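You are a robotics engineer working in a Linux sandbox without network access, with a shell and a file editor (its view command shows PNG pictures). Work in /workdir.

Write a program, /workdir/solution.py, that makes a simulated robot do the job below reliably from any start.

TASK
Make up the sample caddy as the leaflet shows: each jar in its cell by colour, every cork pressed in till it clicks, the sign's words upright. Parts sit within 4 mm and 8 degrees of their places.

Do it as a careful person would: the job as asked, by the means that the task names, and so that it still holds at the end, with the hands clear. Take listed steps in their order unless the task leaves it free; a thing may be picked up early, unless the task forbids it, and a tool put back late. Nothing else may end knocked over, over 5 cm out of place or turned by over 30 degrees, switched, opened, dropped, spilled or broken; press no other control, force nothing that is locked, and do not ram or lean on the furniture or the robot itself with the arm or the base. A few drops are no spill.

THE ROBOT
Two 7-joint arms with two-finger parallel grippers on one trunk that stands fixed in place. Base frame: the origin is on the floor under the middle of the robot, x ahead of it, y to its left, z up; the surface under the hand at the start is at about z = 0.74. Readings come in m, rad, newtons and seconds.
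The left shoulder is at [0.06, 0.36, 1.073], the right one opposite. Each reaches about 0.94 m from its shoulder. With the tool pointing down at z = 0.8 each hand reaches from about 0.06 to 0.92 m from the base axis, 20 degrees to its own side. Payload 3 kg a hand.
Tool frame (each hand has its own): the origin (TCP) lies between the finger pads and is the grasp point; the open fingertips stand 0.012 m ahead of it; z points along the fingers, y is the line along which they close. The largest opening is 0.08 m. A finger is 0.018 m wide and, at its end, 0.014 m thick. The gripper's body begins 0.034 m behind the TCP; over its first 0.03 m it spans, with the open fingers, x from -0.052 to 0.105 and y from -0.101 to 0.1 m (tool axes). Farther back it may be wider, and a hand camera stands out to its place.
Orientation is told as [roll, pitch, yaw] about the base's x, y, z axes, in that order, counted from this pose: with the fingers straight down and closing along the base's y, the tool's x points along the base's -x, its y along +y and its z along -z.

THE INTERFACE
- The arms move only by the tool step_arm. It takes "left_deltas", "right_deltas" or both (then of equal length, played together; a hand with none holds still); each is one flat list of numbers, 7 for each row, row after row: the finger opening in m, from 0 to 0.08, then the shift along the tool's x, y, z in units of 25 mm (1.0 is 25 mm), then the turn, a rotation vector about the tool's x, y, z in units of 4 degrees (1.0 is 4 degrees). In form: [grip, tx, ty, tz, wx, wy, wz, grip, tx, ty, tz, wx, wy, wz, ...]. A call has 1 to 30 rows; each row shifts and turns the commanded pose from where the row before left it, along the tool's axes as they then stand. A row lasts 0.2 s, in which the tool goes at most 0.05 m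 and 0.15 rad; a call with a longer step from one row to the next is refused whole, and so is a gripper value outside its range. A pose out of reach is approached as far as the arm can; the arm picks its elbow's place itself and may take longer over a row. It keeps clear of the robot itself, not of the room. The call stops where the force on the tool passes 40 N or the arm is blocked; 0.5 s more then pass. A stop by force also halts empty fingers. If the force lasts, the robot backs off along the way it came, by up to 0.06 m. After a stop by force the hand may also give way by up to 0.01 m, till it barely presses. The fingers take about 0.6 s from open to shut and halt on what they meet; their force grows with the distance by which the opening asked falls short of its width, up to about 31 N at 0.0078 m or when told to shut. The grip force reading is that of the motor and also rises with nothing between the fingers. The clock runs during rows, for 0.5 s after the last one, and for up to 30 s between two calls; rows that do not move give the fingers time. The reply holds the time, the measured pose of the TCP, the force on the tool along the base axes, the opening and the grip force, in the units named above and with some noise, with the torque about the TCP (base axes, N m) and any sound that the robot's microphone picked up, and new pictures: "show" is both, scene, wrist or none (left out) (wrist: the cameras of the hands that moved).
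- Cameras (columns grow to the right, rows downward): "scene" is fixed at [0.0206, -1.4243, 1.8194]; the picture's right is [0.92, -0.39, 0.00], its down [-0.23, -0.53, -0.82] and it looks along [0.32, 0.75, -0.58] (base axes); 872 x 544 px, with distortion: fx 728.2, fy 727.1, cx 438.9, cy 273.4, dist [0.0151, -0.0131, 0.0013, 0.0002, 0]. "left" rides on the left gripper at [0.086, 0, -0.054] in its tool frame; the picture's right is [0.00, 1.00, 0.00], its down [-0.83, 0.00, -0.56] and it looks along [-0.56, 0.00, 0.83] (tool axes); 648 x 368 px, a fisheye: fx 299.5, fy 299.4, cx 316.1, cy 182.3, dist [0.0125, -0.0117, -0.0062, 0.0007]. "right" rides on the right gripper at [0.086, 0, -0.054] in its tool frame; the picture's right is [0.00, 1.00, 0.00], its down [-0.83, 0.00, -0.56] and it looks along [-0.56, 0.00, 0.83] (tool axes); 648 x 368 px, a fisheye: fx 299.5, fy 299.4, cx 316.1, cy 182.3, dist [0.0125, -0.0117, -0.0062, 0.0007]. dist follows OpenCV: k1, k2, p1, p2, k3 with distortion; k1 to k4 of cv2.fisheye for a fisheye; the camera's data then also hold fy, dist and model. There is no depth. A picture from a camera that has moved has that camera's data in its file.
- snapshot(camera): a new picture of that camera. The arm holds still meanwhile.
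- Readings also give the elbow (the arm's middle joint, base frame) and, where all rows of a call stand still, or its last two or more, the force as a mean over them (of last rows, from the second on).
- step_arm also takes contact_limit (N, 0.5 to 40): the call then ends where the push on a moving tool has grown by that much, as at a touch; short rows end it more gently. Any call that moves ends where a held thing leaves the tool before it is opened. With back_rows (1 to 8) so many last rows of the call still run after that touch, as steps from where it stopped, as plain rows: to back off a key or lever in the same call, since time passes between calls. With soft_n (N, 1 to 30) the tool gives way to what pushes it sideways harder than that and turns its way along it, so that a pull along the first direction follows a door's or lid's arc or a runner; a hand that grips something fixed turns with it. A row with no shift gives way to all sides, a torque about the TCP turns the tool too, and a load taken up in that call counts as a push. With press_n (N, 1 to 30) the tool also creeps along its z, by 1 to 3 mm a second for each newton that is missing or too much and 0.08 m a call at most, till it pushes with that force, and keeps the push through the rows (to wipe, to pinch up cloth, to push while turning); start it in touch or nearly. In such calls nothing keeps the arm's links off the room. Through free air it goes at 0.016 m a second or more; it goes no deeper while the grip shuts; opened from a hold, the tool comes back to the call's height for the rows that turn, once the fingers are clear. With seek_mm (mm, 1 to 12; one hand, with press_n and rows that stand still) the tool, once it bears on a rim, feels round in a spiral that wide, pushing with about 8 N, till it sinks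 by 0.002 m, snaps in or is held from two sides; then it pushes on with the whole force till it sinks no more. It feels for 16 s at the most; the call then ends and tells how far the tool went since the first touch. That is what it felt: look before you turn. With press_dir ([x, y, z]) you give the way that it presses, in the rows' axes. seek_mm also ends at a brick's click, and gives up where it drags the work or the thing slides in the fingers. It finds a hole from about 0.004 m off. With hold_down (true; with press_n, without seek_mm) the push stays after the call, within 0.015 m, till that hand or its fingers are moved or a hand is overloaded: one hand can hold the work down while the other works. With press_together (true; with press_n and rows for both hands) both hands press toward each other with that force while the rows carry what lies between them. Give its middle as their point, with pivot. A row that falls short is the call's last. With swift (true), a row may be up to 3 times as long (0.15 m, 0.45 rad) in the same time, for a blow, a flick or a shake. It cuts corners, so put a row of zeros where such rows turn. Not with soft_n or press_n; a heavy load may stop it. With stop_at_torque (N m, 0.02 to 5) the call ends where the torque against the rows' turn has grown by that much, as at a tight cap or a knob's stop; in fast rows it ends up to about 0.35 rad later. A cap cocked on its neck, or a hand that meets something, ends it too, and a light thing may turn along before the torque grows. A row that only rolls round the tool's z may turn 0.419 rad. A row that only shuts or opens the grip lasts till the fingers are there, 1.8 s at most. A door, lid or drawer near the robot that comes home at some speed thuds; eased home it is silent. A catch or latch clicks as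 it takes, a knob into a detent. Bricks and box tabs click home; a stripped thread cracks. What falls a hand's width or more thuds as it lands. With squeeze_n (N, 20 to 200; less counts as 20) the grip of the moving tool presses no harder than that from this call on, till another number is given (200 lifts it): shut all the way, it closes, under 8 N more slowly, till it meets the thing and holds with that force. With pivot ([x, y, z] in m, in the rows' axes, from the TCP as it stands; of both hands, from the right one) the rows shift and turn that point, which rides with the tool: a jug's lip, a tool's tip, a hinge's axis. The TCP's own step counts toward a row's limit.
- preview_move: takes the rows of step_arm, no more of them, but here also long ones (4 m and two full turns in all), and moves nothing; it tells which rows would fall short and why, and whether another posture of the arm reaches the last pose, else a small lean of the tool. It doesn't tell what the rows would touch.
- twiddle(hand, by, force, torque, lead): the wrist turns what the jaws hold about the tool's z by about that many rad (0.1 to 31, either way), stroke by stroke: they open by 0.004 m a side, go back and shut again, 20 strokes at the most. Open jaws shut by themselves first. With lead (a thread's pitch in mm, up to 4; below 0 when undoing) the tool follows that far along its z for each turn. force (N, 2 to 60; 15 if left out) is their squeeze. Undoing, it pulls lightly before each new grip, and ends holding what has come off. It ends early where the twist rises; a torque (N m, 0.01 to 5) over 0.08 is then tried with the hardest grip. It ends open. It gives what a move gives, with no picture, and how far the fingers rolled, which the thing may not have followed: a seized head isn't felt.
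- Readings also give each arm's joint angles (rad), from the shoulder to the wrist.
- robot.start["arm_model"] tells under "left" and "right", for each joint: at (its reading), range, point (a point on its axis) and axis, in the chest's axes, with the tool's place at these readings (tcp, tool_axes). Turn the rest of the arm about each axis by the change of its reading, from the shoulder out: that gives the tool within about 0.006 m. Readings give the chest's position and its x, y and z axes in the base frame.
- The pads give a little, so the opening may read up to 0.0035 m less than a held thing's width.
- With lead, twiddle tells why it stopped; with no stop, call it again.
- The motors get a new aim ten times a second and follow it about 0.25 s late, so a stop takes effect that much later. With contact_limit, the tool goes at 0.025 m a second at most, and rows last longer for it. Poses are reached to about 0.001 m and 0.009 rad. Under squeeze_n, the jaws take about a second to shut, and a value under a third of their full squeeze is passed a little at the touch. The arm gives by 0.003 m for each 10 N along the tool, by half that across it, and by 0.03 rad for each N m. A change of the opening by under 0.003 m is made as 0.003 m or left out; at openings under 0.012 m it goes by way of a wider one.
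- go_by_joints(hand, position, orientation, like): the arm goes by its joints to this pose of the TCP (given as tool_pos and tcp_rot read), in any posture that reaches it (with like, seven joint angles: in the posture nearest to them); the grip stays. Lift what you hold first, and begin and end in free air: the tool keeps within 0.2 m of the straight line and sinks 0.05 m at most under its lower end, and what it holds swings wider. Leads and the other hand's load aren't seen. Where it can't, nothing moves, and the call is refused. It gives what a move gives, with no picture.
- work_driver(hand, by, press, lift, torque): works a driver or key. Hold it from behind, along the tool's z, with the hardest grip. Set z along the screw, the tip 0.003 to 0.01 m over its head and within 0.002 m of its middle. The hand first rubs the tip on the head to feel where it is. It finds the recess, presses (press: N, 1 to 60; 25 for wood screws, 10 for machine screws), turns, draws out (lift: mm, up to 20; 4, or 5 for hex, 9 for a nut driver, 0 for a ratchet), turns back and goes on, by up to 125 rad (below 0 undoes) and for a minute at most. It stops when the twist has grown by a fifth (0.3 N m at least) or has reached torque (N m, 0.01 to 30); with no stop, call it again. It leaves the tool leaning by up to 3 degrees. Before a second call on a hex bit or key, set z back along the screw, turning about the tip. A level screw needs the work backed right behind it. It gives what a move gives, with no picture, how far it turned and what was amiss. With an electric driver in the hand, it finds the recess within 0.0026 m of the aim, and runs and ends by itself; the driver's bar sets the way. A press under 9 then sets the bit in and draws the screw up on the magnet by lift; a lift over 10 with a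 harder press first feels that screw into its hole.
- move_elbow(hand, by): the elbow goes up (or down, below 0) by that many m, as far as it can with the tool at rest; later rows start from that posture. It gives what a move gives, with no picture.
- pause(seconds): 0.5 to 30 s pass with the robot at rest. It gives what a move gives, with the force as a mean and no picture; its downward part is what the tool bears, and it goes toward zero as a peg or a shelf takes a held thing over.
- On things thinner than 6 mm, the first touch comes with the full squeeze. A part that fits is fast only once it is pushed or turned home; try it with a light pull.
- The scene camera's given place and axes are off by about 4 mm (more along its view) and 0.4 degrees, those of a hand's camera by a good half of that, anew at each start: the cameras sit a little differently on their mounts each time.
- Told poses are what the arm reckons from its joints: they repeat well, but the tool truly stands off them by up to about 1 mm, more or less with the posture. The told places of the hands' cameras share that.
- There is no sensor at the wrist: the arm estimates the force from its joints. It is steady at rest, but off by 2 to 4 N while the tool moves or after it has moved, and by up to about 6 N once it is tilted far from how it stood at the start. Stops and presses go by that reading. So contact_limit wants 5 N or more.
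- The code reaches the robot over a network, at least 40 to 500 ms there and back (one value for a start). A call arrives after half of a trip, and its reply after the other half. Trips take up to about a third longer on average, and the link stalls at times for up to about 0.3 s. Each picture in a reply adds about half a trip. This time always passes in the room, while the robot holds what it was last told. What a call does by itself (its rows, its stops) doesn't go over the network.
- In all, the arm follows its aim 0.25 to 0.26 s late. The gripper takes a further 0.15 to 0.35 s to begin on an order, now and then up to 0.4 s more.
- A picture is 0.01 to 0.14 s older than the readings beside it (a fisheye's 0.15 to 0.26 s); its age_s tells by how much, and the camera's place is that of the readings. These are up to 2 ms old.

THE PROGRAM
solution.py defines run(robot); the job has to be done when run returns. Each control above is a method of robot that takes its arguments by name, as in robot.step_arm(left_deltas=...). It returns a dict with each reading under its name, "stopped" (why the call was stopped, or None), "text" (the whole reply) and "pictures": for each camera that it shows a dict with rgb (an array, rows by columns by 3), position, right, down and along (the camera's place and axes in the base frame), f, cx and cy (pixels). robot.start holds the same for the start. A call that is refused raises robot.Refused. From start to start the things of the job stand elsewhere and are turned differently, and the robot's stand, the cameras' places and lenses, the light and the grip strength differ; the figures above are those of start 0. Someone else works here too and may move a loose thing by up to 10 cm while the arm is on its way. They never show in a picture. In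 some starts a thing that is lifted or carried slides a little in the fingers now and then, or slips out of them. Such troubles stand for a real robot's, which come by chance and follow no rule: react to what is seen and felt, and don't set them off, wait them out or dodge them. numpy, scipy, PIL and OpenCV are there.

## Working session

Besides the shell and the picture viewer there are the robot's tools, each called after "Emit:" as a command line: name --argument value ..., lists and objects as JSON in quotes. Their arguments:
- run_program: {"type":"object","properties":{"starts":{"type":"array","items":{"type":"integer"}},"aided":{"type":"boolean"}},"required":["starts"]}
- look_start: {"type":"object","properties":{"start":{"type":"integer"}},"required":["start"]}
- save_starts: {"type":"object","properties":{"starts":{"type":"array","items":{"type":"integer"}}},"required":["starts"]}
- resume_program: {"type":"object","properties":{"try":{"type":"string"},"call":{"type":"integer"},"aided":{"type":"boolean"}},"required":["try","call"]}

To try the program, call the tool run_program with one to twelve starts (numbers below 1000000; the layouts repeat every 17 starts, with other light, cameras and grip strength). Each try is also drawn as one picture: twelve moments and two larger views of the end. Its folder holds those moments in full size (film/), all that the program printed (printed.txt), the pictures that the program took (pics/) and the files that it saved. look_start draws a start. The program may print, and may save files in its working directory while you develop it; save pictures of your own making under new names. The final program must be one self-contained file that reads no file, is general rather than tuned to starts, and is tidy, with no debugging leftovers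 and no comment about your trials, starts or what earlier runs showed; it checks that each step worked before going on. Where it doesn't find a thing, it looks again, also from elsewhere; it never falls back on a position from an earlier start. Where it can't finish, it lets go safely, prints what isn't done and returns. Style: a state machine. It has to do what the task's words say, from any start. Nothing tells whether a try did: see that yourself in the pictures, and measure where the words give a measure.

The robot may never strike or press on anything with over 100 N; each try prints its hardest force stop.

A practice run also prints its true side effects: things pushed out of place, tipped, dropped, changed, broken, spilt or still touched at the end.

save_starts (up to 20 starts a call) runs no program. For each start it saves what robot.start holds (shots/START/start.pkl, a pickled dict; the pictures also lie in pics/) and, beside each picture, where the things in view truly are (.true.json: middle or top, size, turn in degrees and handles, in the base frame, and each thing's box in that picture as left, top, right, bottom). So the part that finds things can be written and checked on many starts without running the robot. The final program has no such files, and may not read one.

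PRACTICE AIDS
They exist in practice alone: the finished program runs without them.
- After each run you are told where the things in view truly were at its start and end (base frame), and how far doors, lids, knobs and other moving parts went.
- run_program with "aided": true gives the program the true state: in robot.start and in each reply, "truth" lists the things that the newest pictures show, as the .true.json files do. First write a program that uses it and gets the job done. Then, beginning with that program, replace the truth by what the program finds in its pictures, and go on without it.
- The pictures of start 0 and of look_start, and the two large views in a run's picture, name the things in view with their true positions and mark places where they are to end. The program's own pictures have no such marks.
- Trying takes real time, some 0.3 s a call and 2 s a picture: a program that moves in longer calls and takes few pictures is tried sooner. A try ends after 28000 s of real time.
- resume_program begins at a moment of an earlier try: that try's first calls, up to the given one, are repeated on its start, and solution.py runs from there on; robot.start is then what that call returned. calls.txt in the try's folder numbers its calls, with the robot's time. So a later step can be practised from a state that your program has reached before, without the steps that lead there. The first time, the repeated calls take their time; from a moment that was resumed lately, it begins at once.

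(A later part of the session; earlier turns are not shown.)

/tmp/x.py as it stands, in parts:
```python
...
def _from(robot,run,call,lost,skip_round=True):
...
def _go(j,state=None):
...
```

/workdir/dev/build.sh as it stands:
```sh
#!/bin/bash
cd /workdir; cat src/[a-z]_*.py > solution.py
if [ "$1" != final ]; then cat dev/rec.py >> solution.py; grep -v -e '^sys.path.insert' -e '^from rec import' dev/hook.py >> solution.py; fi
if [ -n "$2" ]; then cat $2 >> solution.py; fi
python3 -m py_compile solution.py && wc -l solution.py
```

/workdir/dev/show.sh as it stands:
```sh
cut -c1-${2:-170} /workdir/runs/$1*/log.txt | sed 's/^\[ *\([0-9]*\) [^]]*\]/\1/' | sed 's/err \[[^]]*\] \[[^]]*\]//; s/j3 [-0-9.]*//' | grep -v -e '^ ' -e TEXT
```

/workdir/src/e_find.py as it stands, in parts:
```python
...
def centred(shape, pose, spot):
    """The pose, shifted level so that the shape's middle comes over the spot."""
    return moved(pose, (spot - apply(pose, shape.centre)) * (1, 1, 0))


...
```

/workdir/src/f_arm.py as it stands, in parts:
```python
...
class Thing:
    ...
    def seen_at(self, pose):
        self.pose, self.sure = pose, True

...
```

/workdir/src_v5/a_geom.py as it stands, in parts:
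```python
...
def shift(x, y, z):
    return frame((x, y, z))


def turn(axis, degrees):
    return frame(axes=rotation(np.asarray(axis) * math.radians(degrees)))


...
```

```bash
cd /workdir; cat src/f_arm.py src/g_plan.py
```

```text
# ------------------------------------------------------------------ the robot

SWIVELS = (0, 0.3, -0.3, 0.6, -0.6)
STILL_ROWS = 3


class Trouble(Exception):
    """A step did not work out."""


class Thing:
    """Something on the table; `sure` is false while it has to be looked for."""

    def __init__(self, name, shape, pose=None):
        self.name, self.shape, self.pose = name, shape, pose
        self.sure = pose is not None

    @property
    def body(self):
        return self.shape, self.pose

    @property
    def centre(self):
        return apply(self.pose, self.shape.centre)

    def seen_at(self, pose):
        self.pose, self.sure = pose, True

    def missed(self, why):
        self.sure = False
        return Trouble(f"the {self.name} {why}")


class Chain:
    """An arm's joints, as the robot describes them. The third joint's angle is called the swivel."""

    # Balls that cover the forearm: how far each lies from the elbow toward the wrist, and their radii.
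    SHARES, RADII = np.array([0, 0.5, 1]), np.array([0.13, 0.105, 0.09])

    def __init__(self, model, chest):
        self.points, self.axes = apply(chest, model["point"]), unit(model["axis"]) @ chest[:3, :3].T
        self.rest, (self.low, self.high) = np.array(model["at"]), np.transpose(model["range"])
        self.tool = chest @ frame(model["tcp"], np.transpose(model["tool_axes"]))

    def forward(self, joints):
        """The tool's pose, and a point and a direction for each joint's axis."""
        pose, points, axes = np.eye(4), [], []
        for point, axis, change in zip(self.points, self.axes, joints - self.rest):
            points.append(apply(pose, point))
            axes.append(pose[:3, :3] @ axis)
            swing = rotation(axis * change)
            pose = pose @ frame(point - swing @ point, swing)
        return pose @ self.tool, np.array(points), np.array(axes)

    def solve(self, target, joints, swivel=None, rounds=8):
        """The joints that reach a pose by the least change, with a given swivel if any."""
        for _ in range(rounds):
            pose, points, axes = self.forward(joints)
            miss = np.r_[origin(target) - origin(pose), rotation_vector(target[:3, :3] @ pose[:3, :3].T)]
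            slopes = np.hstack([np.cross(axes, origin(pose) - points), axes]).T
            if swivel is not None:
                slopes, miss = np.vstack([slopes, np.eye(7)[2]]), np.r_[miss, swivel - joints[2]]
            if abs(miss).max() < 0.001:
                break
            change = slopes.T @ np.linalg.solve(slopes @ slopes.T + 1e-4 * np.eye(len(miss)), miss)
            joints = joints + change / max(1, abs(change).max() / 0.4)
        return joints

    def track(self, way, joints, swivel=None):
        return [joints := self.solve(pose, joints, swivel, 3) for pose in way]

    def strain(self, way, postures, obstacles):
        """Zero while the arm gets to each pose with its forearm free and its joints at ease; 1 is too much."""
        poses, points, _ = map(np.array, zip(*map(self.forward, postures)))
        postures = np.array(postures)
        balls = (points[:, 3:4] + self.SHARES[:, None] * (points[:, 4:5] - points[:, 3:4])).reshape(-1, 3)
        overlap = max((self.RADII - shape.distance(apply(inverse(pose), balls)).reshape(-1, 3)).max()
                      for shape, pose in obstacles)
        spare = np.minimum(postures - self.low, self.high - postures).min()
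        miss = np.linalg.norm(poses[:, :3, 3] - np.array(way)[:, :3, 3], axis=1).max()
        return (max(0, overlap / 0.02) + np.clip(1 - spare / 0.15, 0, 3) / 3 + max(0, miss / 0.015 - 0.2)
                + np.clip(abs(postures[:, 2]).max() - 0.7, 0, 0.5))


class Rig:
    """Both arms, the robot's latest reply, and whether a click has been heard."""

    def __init__(self, robot):
        self.robot, self.reply = robot, robot.start
        self.left, self.right = Arm(self, "left"), Arm(self, "right")
        self.arms = (self.left, self.right)
        self.clicked = False

    def other(self, arm):
        return self.left if arm is self.right else self.right

    def call(self, control, ways, **options):
        """Makes one call that takes arms along their ways, and takes note of what came of it."""
        try:
            self.reply = control(**options)
        except self.robot.Refused as refusal:
            raise Trouble(str(refusal)) from refusal
        self.clicked |= any(sound in self.reply["text"].partition("heard:")[2] for sound in ("snap", "click"))
        for arm, way in ways.items():
            arm.follow(way, pressing="press_n" in options)
        for arm in self.arms:
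            if (lost := arm.lost_load()) and arm in ways:
                raise Trouble(f"the {lost.name} has slipped out of the fingers")

    def play(self, ways, look=False, **options):
        """Takes arms through their lists of poses, a row for each; gives the new views, if any."""
        count = max(map(len, ways.values())) + STILL_ROWS * look
        ways = {arm: way + way[-1:] * (count - len(way)) for arm, way in ways.items()}
        for first in range(0, count, 30):
            parts = {arm: way[first:first + 30] for arm, way in ways.items()}
            rows = {f"{arm.side}_deltas": arm.rows(part) for arm, part in parts.items()}
            if look and first + 30 >= count:
                options["show"] = "wrist"
            self.call(self.robot.step_arm, parts, **rows, **options)
            if self.reply["stopped"]:
                break
        return [self.view(arm) for arm in ways if "show" in options]

    def view(self, arm):
        loads = [each.load.body for each in self.arms if each.load]
        return View(self.reply["pictures"][arm.side], arm.mount, arm.gains, [each.hand for each in self.arms] + loads)

    def travel(self, routes, look=False, step=0.04):
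        """Moves arms through free air, each by way of its own list of poses."""
        views = self.play({arm: arm.way([arm.aim] + route, step) for arm, route in routes.items()}, look)
        if self.reply["stopped"]:
            raise Trouble(self.reply["stopped"])
        for arm, route in routes.items():
            if np.linalg.norm(origin(arm.pose) - origin(route[-1])) > 0.025:
                raise Trouble(f"the {arm.side} hand fell short of its aim")
        return views


class Arm:
    """One arm: its readings, the pose it was last told (`aim`), and what it holds.

    `hold` is the load's pose in the tool frame.
    """

    def __init__(self, rig, side):
        self.rig, self.side = rig, side
        self.outward = 1 if side == "left" else -1
        chest = frame(rig.reply["chest position"], np.transpose(rig.reply["chest axes"]))
        self.chain = Chain(rig.reply["arm_model"][side], chest)
        self.shoulder = self.chain.points[0]
        self.aim, self.opening = self.pose, 0.08
        self.mount, self.gains = np.eye(4), white_balance(rig.reply["pictures"][side])
        self.load, self.hold, self.held_width = None, None, None
        self.first_view = View(rig.reply["pictures"][side], self.mount, self.gains, [])
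        self.camera_in_tool = inverse(self.pose) @ self.first_view.told

    @property
    def pose(self):
        axes = Rotation.from_euler("xyz", self.rig.reply[f"{self.side}_tcp_rot"]).as_matrix()
        return frame(self.rig.reply[f"{self.side}_tool_pos"], axes) @ turn(Y, 180)

    @property
    def joints(self):
        return np.array(self.rig.reply[f"{self.side}_joint angles"])

    @property
    def width(self):
        return self.rig.reply[f"{self.side}_gripper_width"]

    @property
    def hand(self):
        return hand_shape(round(1000 * self.width)), self.pose

    def bodies(self, pose, opening=None):
        """The hand and its load as they would be with the tool at a pose."""
        hand = hand_shape(round(1000 * (self.width if opening is None else opening))), pose
        return [hand] + ([(self.load.shape, pose @ self.hold)] if self.load else [])

    def imagined_view(self, pose, blockers):
        view = copy.copy(self.first_view)
        view.camera, view.blockers = pose @ self.camera_in_tool, self.bodies(pose) + blockers
        return view

    # ---- reach

    def attitude(self, pose):
        """The tool's swing from straight down and its yaw (rad), the yaw as the wrist can turn to it."""
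        swing = swing_between(-Z, pose[:3, 2])[:3, :3]
        middle = heading(swing.T @ self.wrist(pose)[1]) - 45 * self.outward
        return np.r_[rotation_vector(swing)[:2], math.radians(middle + self.wrist_turn(pose))]

    def wrist(self, pose):
        """The wrist's place from the shoulder, and the way from it to the tool's axis."""
        along = pose[:3, 2]
        flange = origin(pose) - 0.207 * along - self.shoulder
        out = unit(flange - along * (flange @ along))
        return flange - 0.088 * out, out

    def stretch(self, pose):
        """How far the wrist is from the shoulder; the straight arm spans 0.72 m."""
        return np.linalg.norm(self.wrist(pose)[0])

    def wrist_turn(self, pose):
        """About how far the last joint stands from the middle of its range."""
        return wrapped(heading(-self.wrist(pose)[1] @ pose[:3, :3]) + 45 * self.outward)

    def reaches(self, *poses):
        """A quick test of reach; `fits` is the thorough one."""
        return all(0.26 < self.stretch(pose) < 0.716 and abs(self.wrist_turn(pose)) < 152 for pose in poses)

    def fits(self, pose, obstacles):
        way = self.way([self.chain.tool, pose], 0.1, 0.3)
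        postures = (self.chain.track(way + [pose], self.chain.rest, swivel)[-1:] for swivel in (None, *SWIVELS))
        return any(self.chain.strain([pose], posture, obstacles) < 0.05 for posture in postures)

    def strain(self, route, obstacles, swivel=None):
        """The strain along a route, if the arm takes the given swivel at its first pose."""
        way = self.way(route)
        joints = self.chain.solve(route[0], self.chain.solve(route[0], self.joints), swivel)
        return self.chain.strain(way, self.chain.track(way, joints), obstacles)

    def effort(self, pose):
        return np.linalg.norm(self.attitude(pose) - self.attitude(self.aim))

    # ---- moves

    def way(self, route, step=0.04, swing=0.125):
        """A pose for each row, straight from the first pose of the route through the others."""
        poses = []
        for start, end in zip(route, route[1:]):
            before, after = (np.r_[origin(pose), self.attitude(pose)] for pose in (start, end))
            change = after - before
            count = math.ceil(max(np.linalg.norm(change[:3]) / step, np.linalg.norm(change[3:]) / swing, 0.1))
            for x, y, z, swing_x, swing_y, yaw in np.linspace(before, after, count + 1)[1:]:
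                poses.append(frame((x, y, z), rotation((swing_x, swing_y, 0)) @ rotation(Z * yaw)) @ turn(Y, 180))
        return poses

    def rows(self, way):
        steps = [inverse(before) @ after for before, after in zip([self.aim] + way, way)]
        return [float(value) for step in steps for value in
                (self.opening, *origin(step) / 0.025, *np.degrees(rotation_vector(step[:3, :3])) / 4)]

    def follow(self, way, pressing):
        """Brings the aim up to date after a call. A press shifts it unseen, which shows in the next free move."""
        reply, pose = self.rig.reply, self.pose
        if "commanded pose is now the measured" in reply["text"]:
            self.aim = pose
        elif reply["stopped"]:
            spots = [placed(end, origin(start) + share * (origin(end) - origin(start)))
                     for start, end in zip([self.aim] + way, way) for share in np.linspace(0, 1, 21)]
            self.aim = min(spots, key=lambda spot: np.linalg.norm(origin(spot) - origin(pose))
                           + 0.1 * np.linalg.norm(spot[:3, :3] - pose[:3, :3]))
        else:
            self.aim = way[-1]
        if not pressing and np.linalg.norm(reply[f"{self.side}_ft_force"]) < 6:
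            if np.linalg.norm(origin(pose) - origin(self.aim)) > 0.0018:
                self.aim = placed(self.aim, origin(pose))
            if np.linalg.norm(rotation_vector(pose[:3, :3].T @ self.aim[:3, :3])) > 0.012:
                self.aim = placed(pose, origin(self.aim))

    def go(self, *route, look=False, step=0.04):
        return self.rig.travel({self: list(route)}, look, step)

    def creep(self, target, limit=9, step=0.01):
        """Goes slowly to a pose and tells whether it got there without a touch."""
        self.rig.play({self: self.way([self.aim, target], step)}, contact_limit=limit)
        return not self.rig.reply["stopped"]

    def steer(self, target):
        """Moves by the measured miss, which is finer than aiming at the target itself."""
        swing = target[:3, :3] @ self.pose[:3, :3].T
        if np.linalg.norm(rotation_vector(swing)) < 0.004:
            swing = np.eye(3)
        self.go(frame(origin(self.aim) + origin(target) - origin(self.pose), swing @ self.aim[:3, :3]))

    def press(self, force, way, **options):
        """Presses straight down, all along a way."""
        down = [float(value) for value in self.aim[:3, :3].T @ -Z]
        self.rig.play({self: way}, press_n=force, press_dir=down, **options)

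    def swivel_to(self, swivel):
        """Swings the elbow round, in steps so small that the tool stays where it is."""
        aim, start = self.aim, self.joints[2]
        orientation = Rotation.from_matrix((aim @ turn(Y, 180))[:3, :3]).as_euler("xyz")
        for value in np.linspace(start, swivel, math.ceil(abs(swivel - start) / 0.45) + 1)[1:]:
            like = self.chain.solve(aim, self.joints, value)
            self.rig.call(self.rig.robot.go_by_joints, {self: [aim]}, hand=self.side, position=origin(aim).tolist(),
                          orientation=orientation.tolist(), like=like.tolist())

    # ---- the fingers

    def jaws(self, opening):
        """Opens or shuts the fingers; a jolt halts them, so after one they are told again."""
        self.opening = opening
        self.rig.play({self: [self.aim]})
        if self.rig.reply["stopped"]:
            self.rig.play({self: [self.aim]})

    def take(self, thing, hold):
        self.load, self.hold, self.held_width = thing, hold, self.width
        thing.seen_at(self.pose @ hold)

    def lost_load(self):
        """Keeps track of the load, and gives it if it has left the fingers."""
        load = self.load
        if load:
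            load.pose = self.pose @ self.hold
            if self.width < 0.4 * self.held_width:
                self.load, load.sure = None, False
        return None if self.load else load

    def release(self, opening):
        self.load = None
        self.jaws(opening)


# ------------------------------------------------------------------ planning

# The ways to sweep the table: the near and the far x, the height, the yaw and the lean.
SWEEPS = ((0.455, 0.70, 1.0, 0, 12), (0.44, 0.66, 1.03, 0, 25), (0.52, 0.72, 1.0, 35, 12), (0.52, 0.72, 1.0, -35, 12))
STANDING_TILTS = (0, 5, 10, 15, 20, 24)


def face_grip(point, flip, tilt=0):
    """A tool pose in a thing's frame that closes along its y; tilt above 0 lifts the camera."""
    return frame(point) @ turn(Z, flip) @ turn(Y, 180 + tilt)


def usual_grip(shape, outward):
    """The grip on the top of a plate or the spoon; each hand takes its own end of the sign and leans away from the other."""
    if shape is SIGN:
        return face_grip((-0.03 * outward, 0, SIGN.height - 0.008), 90 - 90 * outward, -30)
    return face_grip((0, 0, 0.094 if shape is SPOON else 0.037), 180)


def spun_like(pose, model):
    """A round thing's pose, turned about its own axis so that it lies as much like the model as it can."""
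    return placed(swing_between(model[:3, 2], pose[:3, 2]) @ model, origin(pose))


def backed(pose, distance=0.06):
    return pose @ shift(0, 0, -distance)


def looking_at(point, yaw, distance, steep=27):
    """A tool pose whose camera has the point in its free middle, `steep` degrees off the vertical."""
    pose = tool_pose(point, yaw, steep - 27, yaw)
    return pose @ turn(Y, -27) @ shift(0, 0, -distance) @ turn(Y, 27) @ shift(-0.086, 0, 0.054)


def centred_hold(shape, hold):
    """Where a thing comes to lie once the pads have closed on it from both sides."""
    grip_point = apply(inverse(hold), np.zeros(3))
    if shape not in (JAR, CORK):
        anchor, now = grip_point * (1, 0, 1), hold[:3, 1]
        wanted = Y * np.sign(now[1])
    elif by_its_ends(inverse(hold)):
        anchor, now = shape.centre, hold[:3, 2]
        wanted = Y * np.sign(now[1])
    else:
        anchor, now = grip_point * Z, hold[:3, 2]
        wanted = now * (1, 0, 1)
    about = frame(apply(hold, anchor))
    hold = about @ swing_between(now, wanted) @ inverse(about) @ hold
    return moved(hold, -Y * apply(hold, anchor)[1])


def round_grips(shape, pose):
    """Tool poses, in its own frame, that take a jar or a cork; the plainest first."""
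    lean, top_side = angle(pose[:3, 2], Z), heading(pose[2, :3])
    if lean < 40:
        top = shape.height - 0.0015 * (shape is CORK)
        return [face_grip((0, 0, top - 0.00006 * abs(tilt)), spin, tilt)
                for tilt in (0, 10, -10, 20, -20, 30, 40, 47, 52) for spin in range(0, 360, 10)]
    if lean > 140:
        return [face_grip(shape.centre, spin, 180 + tilt) for tilt in (45, 35, 20) for spin in range(0, 360, 15)]
    waist, backs = ((0, 0, 0.030), (-0.002, 0.002)) if shape is JAR else ((0, 0, 0.016), (0.002, 0.005))
    across = [face_grip(waist, roll, lean - slant) @ turn(Z, flip) for roll in (0, 15, -15, 30, -30)
              for slant in (45, 35, 25, 50, 10, 0, -15, -30, -45) for flip in (0, 180)]
    by_ends = [face_grip(shape.centre, roll, 90) @ turn(Z, flip)
               for roll in (0, 15, -15, 30, -30, 45, -45) for flip in (90, -90)]
    return [backed(turn(Z, top_side) @ grip, back) for grip in across + by_ends for back in backs]


def by_its_ends(grip):
    return abs(grip[2, 1]) > 0.7


def bent_grip(grip, changes):
    """A grip on a round thing after three turns and two shifts, each from -1 to 1 of what the pads forgive."""
    slack = 20 if by_its_ends(grip) else 9
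    return grip @ frame(axes=rotation(np.radians(changes[:3] * (slack, 12, slack)))) @ shift(
        0.004 * changes[3], 0, -0.004 * changes[4])


def setting_pose(shape, hold, tilt):
    """The tool's pose that rests a round load at a tilt on the origin, with the least lean of the hand."""
    axis = (turn(Y, 180) @ hold)[:3, 2]
    tool = turn(unit(np.cross(axis, Z)), angle(axis, Z) - tilt) @ turn(Y, 180)
    return moved(tool, -apply(tool @ hold, shape.centre) * (1, 1, 0) - Z * lowest([(shape, tool @ hold)]))


def can_stand(shape, grip):
    """Whether a grip lets the hand set a round thing down so nearly upright that it falls on its foot."""
    tool = setting_pose(shape, inverse(grip), STANDING_TILTS[-1])
    return lowest([(hand_shape(50), tool)]) > 0.004


def width_in(shape, grip):
    """The opening that just goes round a thing."""
    return 2 * abs(apply(inverse(grip), shape.skin)[:, 1]).max()


def free_spots(views, area, half_sizes, wanted):
    """Spots of bare table with that much room about them, the nearest to the wanted one first."""
    spots, bare = colour_map(views, "table", TABLE + 0.008, area)
    window = np.ones([2 * round(size / 0.005) + 1 for size in half_sizes], np.uint8)
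    solid = cv2.medianBlur((bare > 0.5).astype(np.uint8), 3)
    free = spots[cv2.erode(solid, window, borderValue=0) > 0] * (1, 1, 0) + TABLE * Z
    return free[np.argsort(np.linalg.norm(free[:, :2] - wanted, axis=1))]
```

```bash
cd /workdir; cat > /tmp/e2.py <<'EOF'
_UNTIL=262+260
_TRIES=3
def run(robot):
    j=_from(robot,'019_start120',83,lambda s:[(s.dividers[0],(.501,-.008)),(s.dividers[1],(.653,-.093)),(s.spoon,(.424,-.081)),(s.sign,(.472,.369))])
    s=j.scene
    s.dividers[0].seen_at(shift(.489,-.019,.7415)@turn(Z,-89)@turn(X,90)@shift(0,0,-.02))
    s.dividers[1].seen_at(shift(.657,-.107,.7495)@turn(Z,-96)@turn(X,90)@shift(0,0,-.02))
    s.spoon.seen_at(shift(.398,-.128,.745)@turn(Z,-79)@turn(X,90)@shift(0,0,-.0545))
    j.given_up|={s.spoon,*s.dividers}
    s.sign.pose=centred(s.sign.shape,s.sign.pose,np.r_[.39,.388,0])
    _go(j)
EOF
cat dev/x5.py /tmp/e2.py > /tmp/x.py; bash dev/build.sh dev /tmp/x.py; cat dev/hook.py | head -120
```

```text
2690 solution.py
# ---- dev hook (appended to the program while developing)
import sys, os, time, traceback
sys.path.insert(0,'/workdir/dev')
from rec import Rec
_RESUME=None; _LOG=[None]; _T0=time.process_time(); _J=[None]
def log(*a):
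    j=_J[0]; r=j.rig.robot if j else None
    s='[%3d %5.1f c%.0f] '%(getattr(r,'n',0), j.rig.reply['time_s'] if j else 0, time.process_time()-_T0)+' '.join(str(x) for x in a)
    _LOG[0].write(s+'\n'); _LOG[0].flush()
def _f(v,n=1): return '['+' '.join('%.*f'%(n,x) for x in np.ravel(v))+']'
def _p(P): return 'None' if P is None else _f(origin(P)*1000)+' tilt %.1f yaw %.1f'%(angle(P[:3,2],Z),heading(P[:,0]))
def _true(thing):
    j=_J[0]; key={'caddy':'caddy','jar':'jar','cork':'cork','spoon':'spoon','sign':'sign','divider':'divider'}
    k=[v for kk,v in key.items() if kk in thing.name.split(' of ')[0]]
    tr=[t for t in j.rig.reply.get('truth',[]) if k and k[0] in t['name']]
    if not tr: return ''
    t=min(tr,key=lambda t:np.linalg.norm(thing.centre-t['centre'])); d=(thing.centre-t['centre'])*1000
    return ' | vs truth %s tilt %s yaw %s'%(_f(d),t['tilt'],t['yaw']) if np.linalg.norm(d)<40 else ''
def _now():
    j=_J[0]; p=j.part
    if p is None or p.shape in (JAR,CORK) or p.in_rack is not None or p.stage is not Stage.LOOSE: return ''
    tr=[t for t in j.rig.reply.get('truth',[]) if p.name.split()[-1] in t['name']]
    if not tr: return ''
    t=min(tr,key=lambda t:np.linalg.norm(p.centre-t['centre'])); return ' | true %s tilt %s yaw %s'%(_f(np.array(t['centre'])*1000,0),t['tilt'],t['yaw'])
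def _wrap(owner,name,after=None,before=None):
    f=getattr(owner,name) if not isinstance(owner,dict) else owner[name]
    def g(*a,**k):
        c=before(*a,**k) if before else None
        r=f(*a,**k)
        if after: after(r,c,*a,**k)
        return r
    if isinstance(owner,dict): owner[name]=g
    else: setattr(owner,name,g)
def _play(r,c,rig,ways,look=False,**o):
    t=rig.reply; ex=[l for l in t['text'].split('\n') if not l.startswith(('time_s','left_','right_','chest','left joints','right joints','pictures','stops so far'))]
    for arm,w in ways.items():
        log('  play',arm.side[0],len(w),'L' if look else '',{k:v for k,v in o.items() if k!='press_dir'} or '',_f(origin(arm.pose)*1000),'err',_f((origin(arm.pose)-origin(arm.aim))*1000),_f(np.degrees(rotation_vector(arm.pose[:3,:3]@arm.aim[:3,:3].T)),2),'w %.1f'%(arm.width*1000),'F',t[arm.side+'_ft_force'],'j3 %.1f'%arm.joints[2],_true(arm.load) if arm.load else _now())
    ex=[l[:110].replace('the force on the tool changed by as much as was asked;','TOUCH').split(' the commanded pose')[0] for l in ex if l]
    if ex: log('    TEXT',ex)
_wrap(Rig,'play',_play)
_wrap(globals(),'settle',lambda r,c,shape,pose,*a,**k: None if isinstance(shape,Figure) else log('    settle %.2f'%r[0],_p(r[1]),'moved',_f((origin(r[1])-origin(pose))*1000)))
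_wrap(globals(),'find_round',lambda r,c,*a,**k: log('    round %.2f'%r[0],_p(r[1])))
_wrap(globals(),'fit_mount',lambda r,c,*a,**k: log('    mount',_f(origin(r[0])*1000,2),_f(np.degrees(rotation_vector(r[0][:3,:3])),2),_p(r[1])))
_wrap(globals(),'find_corks',lambda r,c,*a,**k: [log('    cork %.2f'%s,_p(P)) for s,P in r])
def _sl(r,c,j,arm,views,*a,**k):
    d=inverse(c); h=inverse(arm.pose)@r; t=Thing(arm.load.name,arm.load.shape,r); log('  see_load',len(views),t.name,'score %.2f'%match(*t.body,views,others=j.near(arm.load))[0],'slid',_f((apply(h,t.shape.centre)-apply(c,t.shape.centre))*1000),_f(np.degrees(rotation_vector((h@d)[:3,:3]))),_true(t),'| was',_true(arm.load)[11:])
_wrap(Scene,'see_load',_sl,lambda j,arm,*a,**k: arm.hold)
_wrap(Scene,'see_round',lambda r,c,j,t,*a,**k: log('  see_round',t.name,r,_p(t.pose),_true(t)))
_wrap(Job,'cramped_grip',lambda r,c,j,arm,t: log('  cramped',r and ('lean %.0f>%.0f st %.3f open %.0f ends %d'%(angle((t.pose@r[0])[:3,2],-Z),heading((t.pose@r[0])[:3,2]),arm.stretch(t.pose@r[0]),r[1]*1000,by_its_ends(r[0])))))
_wrap(Job,'way_for_rack',lambda r,c,j,*a: log('  way_for_rack',r and _f((r[-1]-origin(j.scene.rack.pose))*1000)))
_wrap(Scene,'see_caddy',lambda r,c,j,*a,**k: log('  see_caddy',_true(j.caddy)))
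_wrap(Arm,'swivel_to',lambda r,c,a,s: log('  swivel',a.side,'%.2f -> %.2f got %.2f'%(c,s,a.joints[2]),_f((origin(a.pose)-origin(a.aim))*1000)),lambda a,s:a.joints[2])
_wrap(Scene,'see_fallen',lambda r,c,j,t,*a,**k: log('  see_fallen',t.name,'centre',_f(t.centre*1000),'lean %.0f x-heading %.0f top-heading %.0f'%(angle(t.pose[:3,2],Z),heading(t.pose[:3,0]),heading(t.pose[:3,2])),_true(t)))
_wrap(globals(),'find_fallen',lambda r,c,shape,*a,**k: [log('    fallen %.2f'%s,_f(apply(P,shape.centre)*1000),'lean %.0f x %.0f'%(angle(P[:3,2],Z),heading(P[:3,0]))) for s,P in sorted(r,key=lambda e:-e[0])[:3]])
for _n in ('scoop','carry','slide','take_standing','pinch','take_fallen','top_grip'):
    _wrap(Job,_n,lambda r,c,*a,_n=_n,**k: log('  <',_n,r if _n!='top_grip' else r and r[1]))
for _n in ('tamp','pass_sign','sink','watch','start_in_slot','square_up','set_down','slide_rack'):
    if hasattr(Job,_n): _wrap(Job,_n,lambda r,c,*a,_n=_n,**k: log('  <',_n,r if _n=='tamp' else ''),lambda *a,_n=_n,**k: log('  >',_n))
for _s in State:
    _n=_s.name.lower()
    if hasattr(Job,_n) and _n!='choose': _wrap(Job,_n,None,lambda j,_n=_n: log('==',_n,j.part.name if j.part else ''))
Job.TIME_LIMIT=1700
_ti=Trouble.__init__
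def _tinit(s,*a): log('TROUBLE',*a); _ti(s,*a)
Trouble.__init__=_tinit
def run(robot,logfile='log.txt'):
    _LOG[0]=open(logfile,'w')
    j=Job(Rec(robot,_RESUME) if logfile=='log.txt' else robot); _J[0]=j
    try: j.run()
    except Exception:
        log(traceback.format_exc()); print('EXC',traceback.format_exc().splitlines()[-1][:200])
    log('END')
```

Emit:
resume_program --try "019_start120" --call 83 --aided true

```text
start 120: the program ran to its end; ended at 445 s after 43 calls; force stops 0; side effects: none; picture: runs/028_start120/film.png
truly, at the start (base frame, m): sample caddy middle [0.742, 0.167, 0.762], turned -177.0 degrees; long divider middle [0.791, -0.122, 0.768], turned -90.0 degrees; short divider middle [0.746, -0.122, 0.768], turned -90.0 degrees; short divider middle [0.701, -0.122, 0.768], turned -90.0 degrees; sample jar middle [0.642, 0.433, 0.778], turned -96.0 degrees; sample jar middle [0.762, 0.548, 0.778], turned 139.0 degrees; sample jar middle [0.563, 0.452, 0.778], turned 89.0 degrees; sample jar middle [0.787, 0.329, 0.778], turned -117.0 degrees; sample jar middle [0.696, 0.297, 0.778], turned 158.0 degrees; sample jar middle [0.808, 0.435, 0.778], turned -173.0 degrees; sample spoon middle [0.786, -0.272, 0.802], turned -90.0 degrees; header sign middle [0.836, -0.122, 0.805], turned -90.0 degrees; cork stopper middle [0.525, 0.185, 0.751], turned 129.0 degrees; cork stopper middle [0.795, 0.056, 0.751], turned 59.0 degrees; cork stopper middle [0.656, -0.35, 0.756], turned 171.0 degrees; cork stopper middle [0.654, 0.041, 0.751], turned 127.0 degrees
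truly, at the end (base frame, m): sample caddy middle [0.4, 0.01, 0.762], turned -90.0 degrees; long divider middle [0.489, -0.019, 0.741], turned -89.0 degrees; short divider middle [0.745, -0.122, 0.768], turned -90.0 degrees; short divider middle [0.657, -0.107, 0.749], turned -96.0 degrees; sample jar middle [0.642, 0.433, 0.778], turned -96.0 degrees; sample jar middle [0.762, 0.548, 0.778], turned 139.0 degrees; sample jar middle [0.563, 0.452, 0.778], turned 89.0 degrees; sample jar middle [0.787, 0.329, 0.778], turned -117.0 degrees; sample jar middle [0.696, 0.297, 0.778], turned 158.0 degrees; sample jar middle [0.808, 0.435, 0.778], turned -173.0 degrees; sample spoon middle [0.398, -0.128, 0.745], turned -79.0 degrees; header sign middle [0.456, 0.026, 0.811], turned -90.0 degrees; cork stopper middle [0.525, 0.185, 0.751], turned 129.0 degrees; cork stopper middle [0.795, 0.056, 0.751], turned 59.0 degrees; cork stopper middle [0.656, -0.35, 0.756], turned 171.0 degrees; cork stopper middle [0.654, 0.041, 0.751], turned 127.0 degrees
Not done: long divider, first short divider, second short divider, red jar, yellow jar, green jar, blue jar, orange jar, purple jar, cork of the red jar, cork of the yellow jar, cork of the green jar, cork of the blue jar, cork of the orange jar, cork of the purple jar, spoon
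```

```bash
cd /workdir; grep -v "settle\|cork 0\|round 0\|fallen [01]\|top_grip None" runs/028_start120/log.txt | sed -n '/resumed/,$p' | sed 's/err \[[^]]*\] \[[^]]*\]//; s/j3 [-0-9.]*//' | cut -c1-190
```

```text
[ 83 261.8 c11] ---- resumed []
[ 83 261.8 c11] == find_fallen sign
[ 84 276.3 c11]   play l 11 L  [403.8 444.1 945.9]  w 79.8 F [2.4, -3.4, 0.0]   | true [390 388 741] tilt 90 yaw -60.0
[ 85 280.8 c11]   play l 15 L  [413.1 335.7 946.5]  w 79.8 F [0.4, 2.1, -1.1]   | true [390 388 741] tilt 90 yaw -60.0
[ 85 280.8 c28]   see_fallen sign centre [386.5 385.2 749.3] lean 91 x-heading -60 top-heading -150  | vs truth [-3.5 -2.8 8.3] tilt 90 yaw -60.0
[ 85 280.8 c38] == retrieve sign
[ 86 312.6 c39]   play l 15 L  [414.4 412.3 873.7]  w 79.8 F [0.9, -0.3, 1.8]   | true [390 388 741] tilt 90 yaw -60.0
[ 87 317.1 c39]   play l 15 L  [417.9 363.8 873.9]  w 79.8 F [0.3, 0.4, -0.5]   | true [390 388 741] tilt 90 yaw -60.0
[ 87 317.1 c46]   see_fallen sign centre [390.4 386.1 741.5] lean 90 x-heading -60 top-heading -150  | vs truth [0.4 -1.9 0.5] tilt 90 yaw -60.0
[ 87 317.1 c46]   < take_fallen False
[ 87 317.1 c46] == tip_up sign
[ 87 317.1 c46] == drag sign
[ 88 327.5 c46]   play l 7   [394.5 388.3 771.3]  w 51.8 F [0.8, 1.1, 0.4]   | true [390 388 741] tilt 90 yaw -60.0
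[ 89 330.6 c46]   play l 12  {'contact_limit': 7} [395.1 388.7 757.8]  w 51.8 F [0.9, -2.3, 2.8]   | true [390 388 741] tilt 90 yaw -60.0
[ 89 330.6 c46]     TEXT ['stopped in row 12 (left hand): TOUCH']
[ 90 331.7 c46]   play l 1   [396.0 388.5 757.7]  w 51.8 F [1.1, -2.4, 0.7]   | true [390 388 741] tilt 90 yaw -60.0
[ 92 344.0 c46]   play l 53  {'press_n': 6} [403.0 176.9 757.4]  w 51.8 F [3.1, 11.5, 7.4]   | true [405 189 741] tilt 90 yaw -169.0
[ 93 345.1 c46]   play l 2   [402.5 174.4 805.3]  w 51.8 F [3.1, 0.8, 0.3]   | true [405 189 741] tilt 90 yaw -169.0
[ 93 345.1 c46]   < slide True
[ 93 345.1 c46] == retrieve sign
[ 94 347.8 c47]   play l 7 L  [401.8 184.6 866.9]  w 79.8 F [0.0, -1.4, -0.9]   | true [405 189 741] tilt 90 yaw -169.0
[ 95 352.1 c47]   play l 14 L  [398.3 179.6 867.5]  w 79.8 F [1.8, 2.1, 1.2]   | true [405 189 741] tilt 90 yaw -169.0
[ 95 352.1 c47]   see_caddy  | vs truth [0.1 -1.4 0.0] tilt 0 yaw -90.0
[ 95 352.1 c53]   see_fallen sign centre [404.6 188.0 742.6] lean 91 x-heading -170 top-heading 100  | vs truth [-0.4 -1.0 1.6] tilt 90 yaw -169.0
[ 95 352.1 c53]   < take_fallen False
[ 95 352.1 c53] == tip_up sign
[ 96 363.7 c54]   play l 17   [414.3 270.0 767.3]  w 59.8 F [0.5, -0.2, 0.9]   | true [405 189 741] tilt 90 yaw -169.0
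[ 97 366.8 c54]   play l 12  {'contact_limit': 7} [414.9 269.8 752.8]  w 59.8 F [1.6, 1.6, 1.9]   | true [405 189 741] tilt 90 yaw -169.0
[ 97 366.8 c54]     TEXT ['stopped in row 12 (left hand): TOUCH']
[ 98 367.7 c54]   play l 1   [414.8 269.8 752.8]  w 59.8 F [1.6, 1.2, 1.3]   | true [405 189 741] tilt 90 yaw -169.0
[ 99 370.2 c54]   play l 9   [414.1 235.8 753.1]  w 59.8 F [2.0, 8.3, 1.6]   | true [396 169 741] tilt 90 yaw -180.0
[100 372.6 c54]   play l 8   [416.2 230.6 769.2]  w 60.0 F [0.6, 4.6, 1.3]   | true [397 164 753] tilt 78 yaw -180.0
[102 382.6 c54]   play l 43   [414.5 114.6 860.5]  w 59.8 F [-0.4, 1.2, -1.9]   | true [397 108 797] tilt 4 yaw -180.0
[103 384.9 c54]   play l 8   [415.1 129.2 910.2]  w 59.8 F [1.1, -1.5, -1.4]   | true [397 108 797] tilt 4 yaw -180.0
[103 384.9 c54] == retrieve sign
[104 387.4 c54]   play l 5 L  [413.8 113.6 922.0]  w 79.8 F [1.5, 1.3, 1.1]   | true [397 108 797] tilt 4 yaw -180.0
[105 391.6 c54]   play l 14 L  [410.3 108.3 922.1]  w 79.8 F [2.8, -0.5, -1.8]   | true [397 108 797] tilt 4 yaw -180.0
[105 391.6 c54]   see_caddy  | vs truth [0.4 -1.7 0.0] tilt 0 yaw -90.0
[105 391.6 c60]   see_fallen sign centre [398.0 108.6 797.3] lean 5 x-heading -2 top-heading -92  | vs truth [1.0 0.6 0.3] tilt 4 yaw -180.0
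[105 391.6 c60]   < top_grip 180
[106 405.4 c60]   play l 29   [458.4 98.1 898.6]  w 23.6 F [3.2, -0.6, -2.3]   | true [397 108 797] tilt 4 yaw -180.0
[107 406.3 c60]   play l 1   [442.9 101.4 873.3]  w 23.6 F [1.4, -0.7, 1.2]   | true [397 108 797] tilt 4 yaw -180.0
[108 408.2 c60]   play l 4  {'contact_limit': 9} [428.3 103.5 847.5]  w 23.6 F [2.9, -1.3, -0.2]   | true [397 108 797] tilt 4 yaw -180.0
[109 409.5 c60]   play l 1   [428.3 103.8 847.3]  w 2.5 F [2.9, -0.7, 0.3]   | true [397 109 797] tilt 5 yaw 179.0
[109 409.5 c60]   < take_standing None
[109 409.5 c60]   < take_fallen True
[110 411.6 c60]   play l 4  {'contact_limit': 15} [428.0 104.0 882.1]  w 2.5 F [2.4, 0.8, -1.8]   | vs truth [1.7 0.1 0.1] tilt 5 yaw 179.0
[110 411.6 c60] == insert sign
[111 416.6 c61]   play l 18 L  [456.3 55.7 922.0]  w 2.5 F [1.4, -0.5, 1.7]   | vs truth [0.4 1.4 -0.2] tilt 0 yaw -90.0
[111 416.6 c61]   see_caddy  | vs truth [0.2 -1.1 0.0] tilt 0 yaw -90.0
[111 416.6 c61]   > watch
[112 421.0 c61]   play r 14 L  [545.2 -2.5 946.6]  w 80.0 F [2.5, 1.1, -0.7]   | true [456 24 872] tilt 0 yaw -90.0
[112 421.0 c61]   < watch 
[112 421.0 c61]   see_load 2 sign score 0.83 slid [-1.7 0.4 0.5] [0.2 -0.0 -0.2]  | vs truth [0.5 -0.6 0.3] tilt 0 yaw -90.0 | was  [0.1 1.2 -0.1] tilt 0 yaw -90.0
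[112 421.0 c61]   > start_in_slot
[113 422.2 c61]   play l 1   [455.8 61.9 909.0]  w 2.5 F [1.5, -0.6, 3.3]   | vs truth [0.5 -0.5 0.2] tilt 5 yaw -90.0
[114 423.1 c61]   play l 1   [455.5 63.0 903.8]  w 2.5 F [1.0, -0.6, 1.7]   | vs truth [0.3 -0.3 -0.0] tilt 5 yaw -90.0
[115 423.9 c61]   play l 1   [455.9 62.9 899.3]  w 2.5 F [0.0, -2.1, 1.8]   | vs truth [0.2 -0.8 -0.2] tilt 5 yaw -90.0
[116 424.9 c61]   play l 1   [456.0 62.7 896.2]  w 2.5 F [0.3, -0.9, 4.6]   | vs truth [0.4 -0.6 0.4] tilt 5 yaw -90.0
[117 426.9 c61]   play l 7  {'contact_limit': 6} [456.1 62.8 888.1]  w 2.5 F [-0.2, -1.5, 1.8]   | vs truth [0.5 -0.5 0.3] tilt 5 yaw -90.0
[118 428.2 c61]   play l 3  {'contact_limit': 12} [455.3 67.4 888.2]  w 2.5 F [1.3, -2.0, 0.6]   | vs truth [-0.4 -0.1 0.5] tilt 5 yaw -90.0
[119 429.5 c61]   play l 3  {'contact_limit': 12} [455.7 62.4 886.9]  w 2.5 F [-0.9, 0.7, 1.5]   | vs truth [0.3 -0.9 -0.4] tilt 3 yaw -90.0
[120 430.9 c61]   play l 3  {'contact_limit': 12} [455.4 58.3 885.7]  w 2.5 F [0.8, -1.9, 1.1]   | vs truth [0.1 -1.0 0.0] tilt 1 yaw -90.0
[120 430.9 c61]   < start_in_slot 
[120 430.9 c61]   > sink
[121 432.8 c61]   play l 3  {'contact_limit': 6} [455.6 58.1 861.8]  w 2.5 F [-0.3, -0.6, 4.2]   | vs truth [0.3 -0.1 0.1] tilt 0 yaw -90.0
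[121 432.8 c61]     TEXT ['stopped in row 3 (left hand): TOUCH']
[121 432.8 c61]   < sink 
[122 433.9 c61]   play l 1   [455.5 58.1 861.7]  w 12.5 F [0.0, -0.4, 3.5]   | true [457 26 811] tilt 0 yaw -90.0
[123 435.0 c61]   play l 2   [455.5 58.7 910.7]  w 12.5 F [0.5, -0.5, 0.7]  
[123 435.0 c61] == press sign
[123 435.0 c61] == check sign
[124 438.5 c61]   play l 6 L  [396.6 19.7 903.4]  w 79.6 F [1.3, -1.0, 2.6]  
[124 438.5 c61]   see_caddy  | vs truth [0.3 -1.4 0.0] tilt 0 yaw -90.0
[124 438.5 c61] == return_rack 
[124 438.5 c61] == finish 
[125 441.8 c61]   play l 12   [469.8 370.9 1020.0]  w 79.6 F [1.2, 0.3, 1.1]  
[126 445.4 c61]   play r 14   [470.0 -449.8 1020.0]  w 80.0 F [2.4, 1.5, 1.1]  
[126 445.4 c61] END
```

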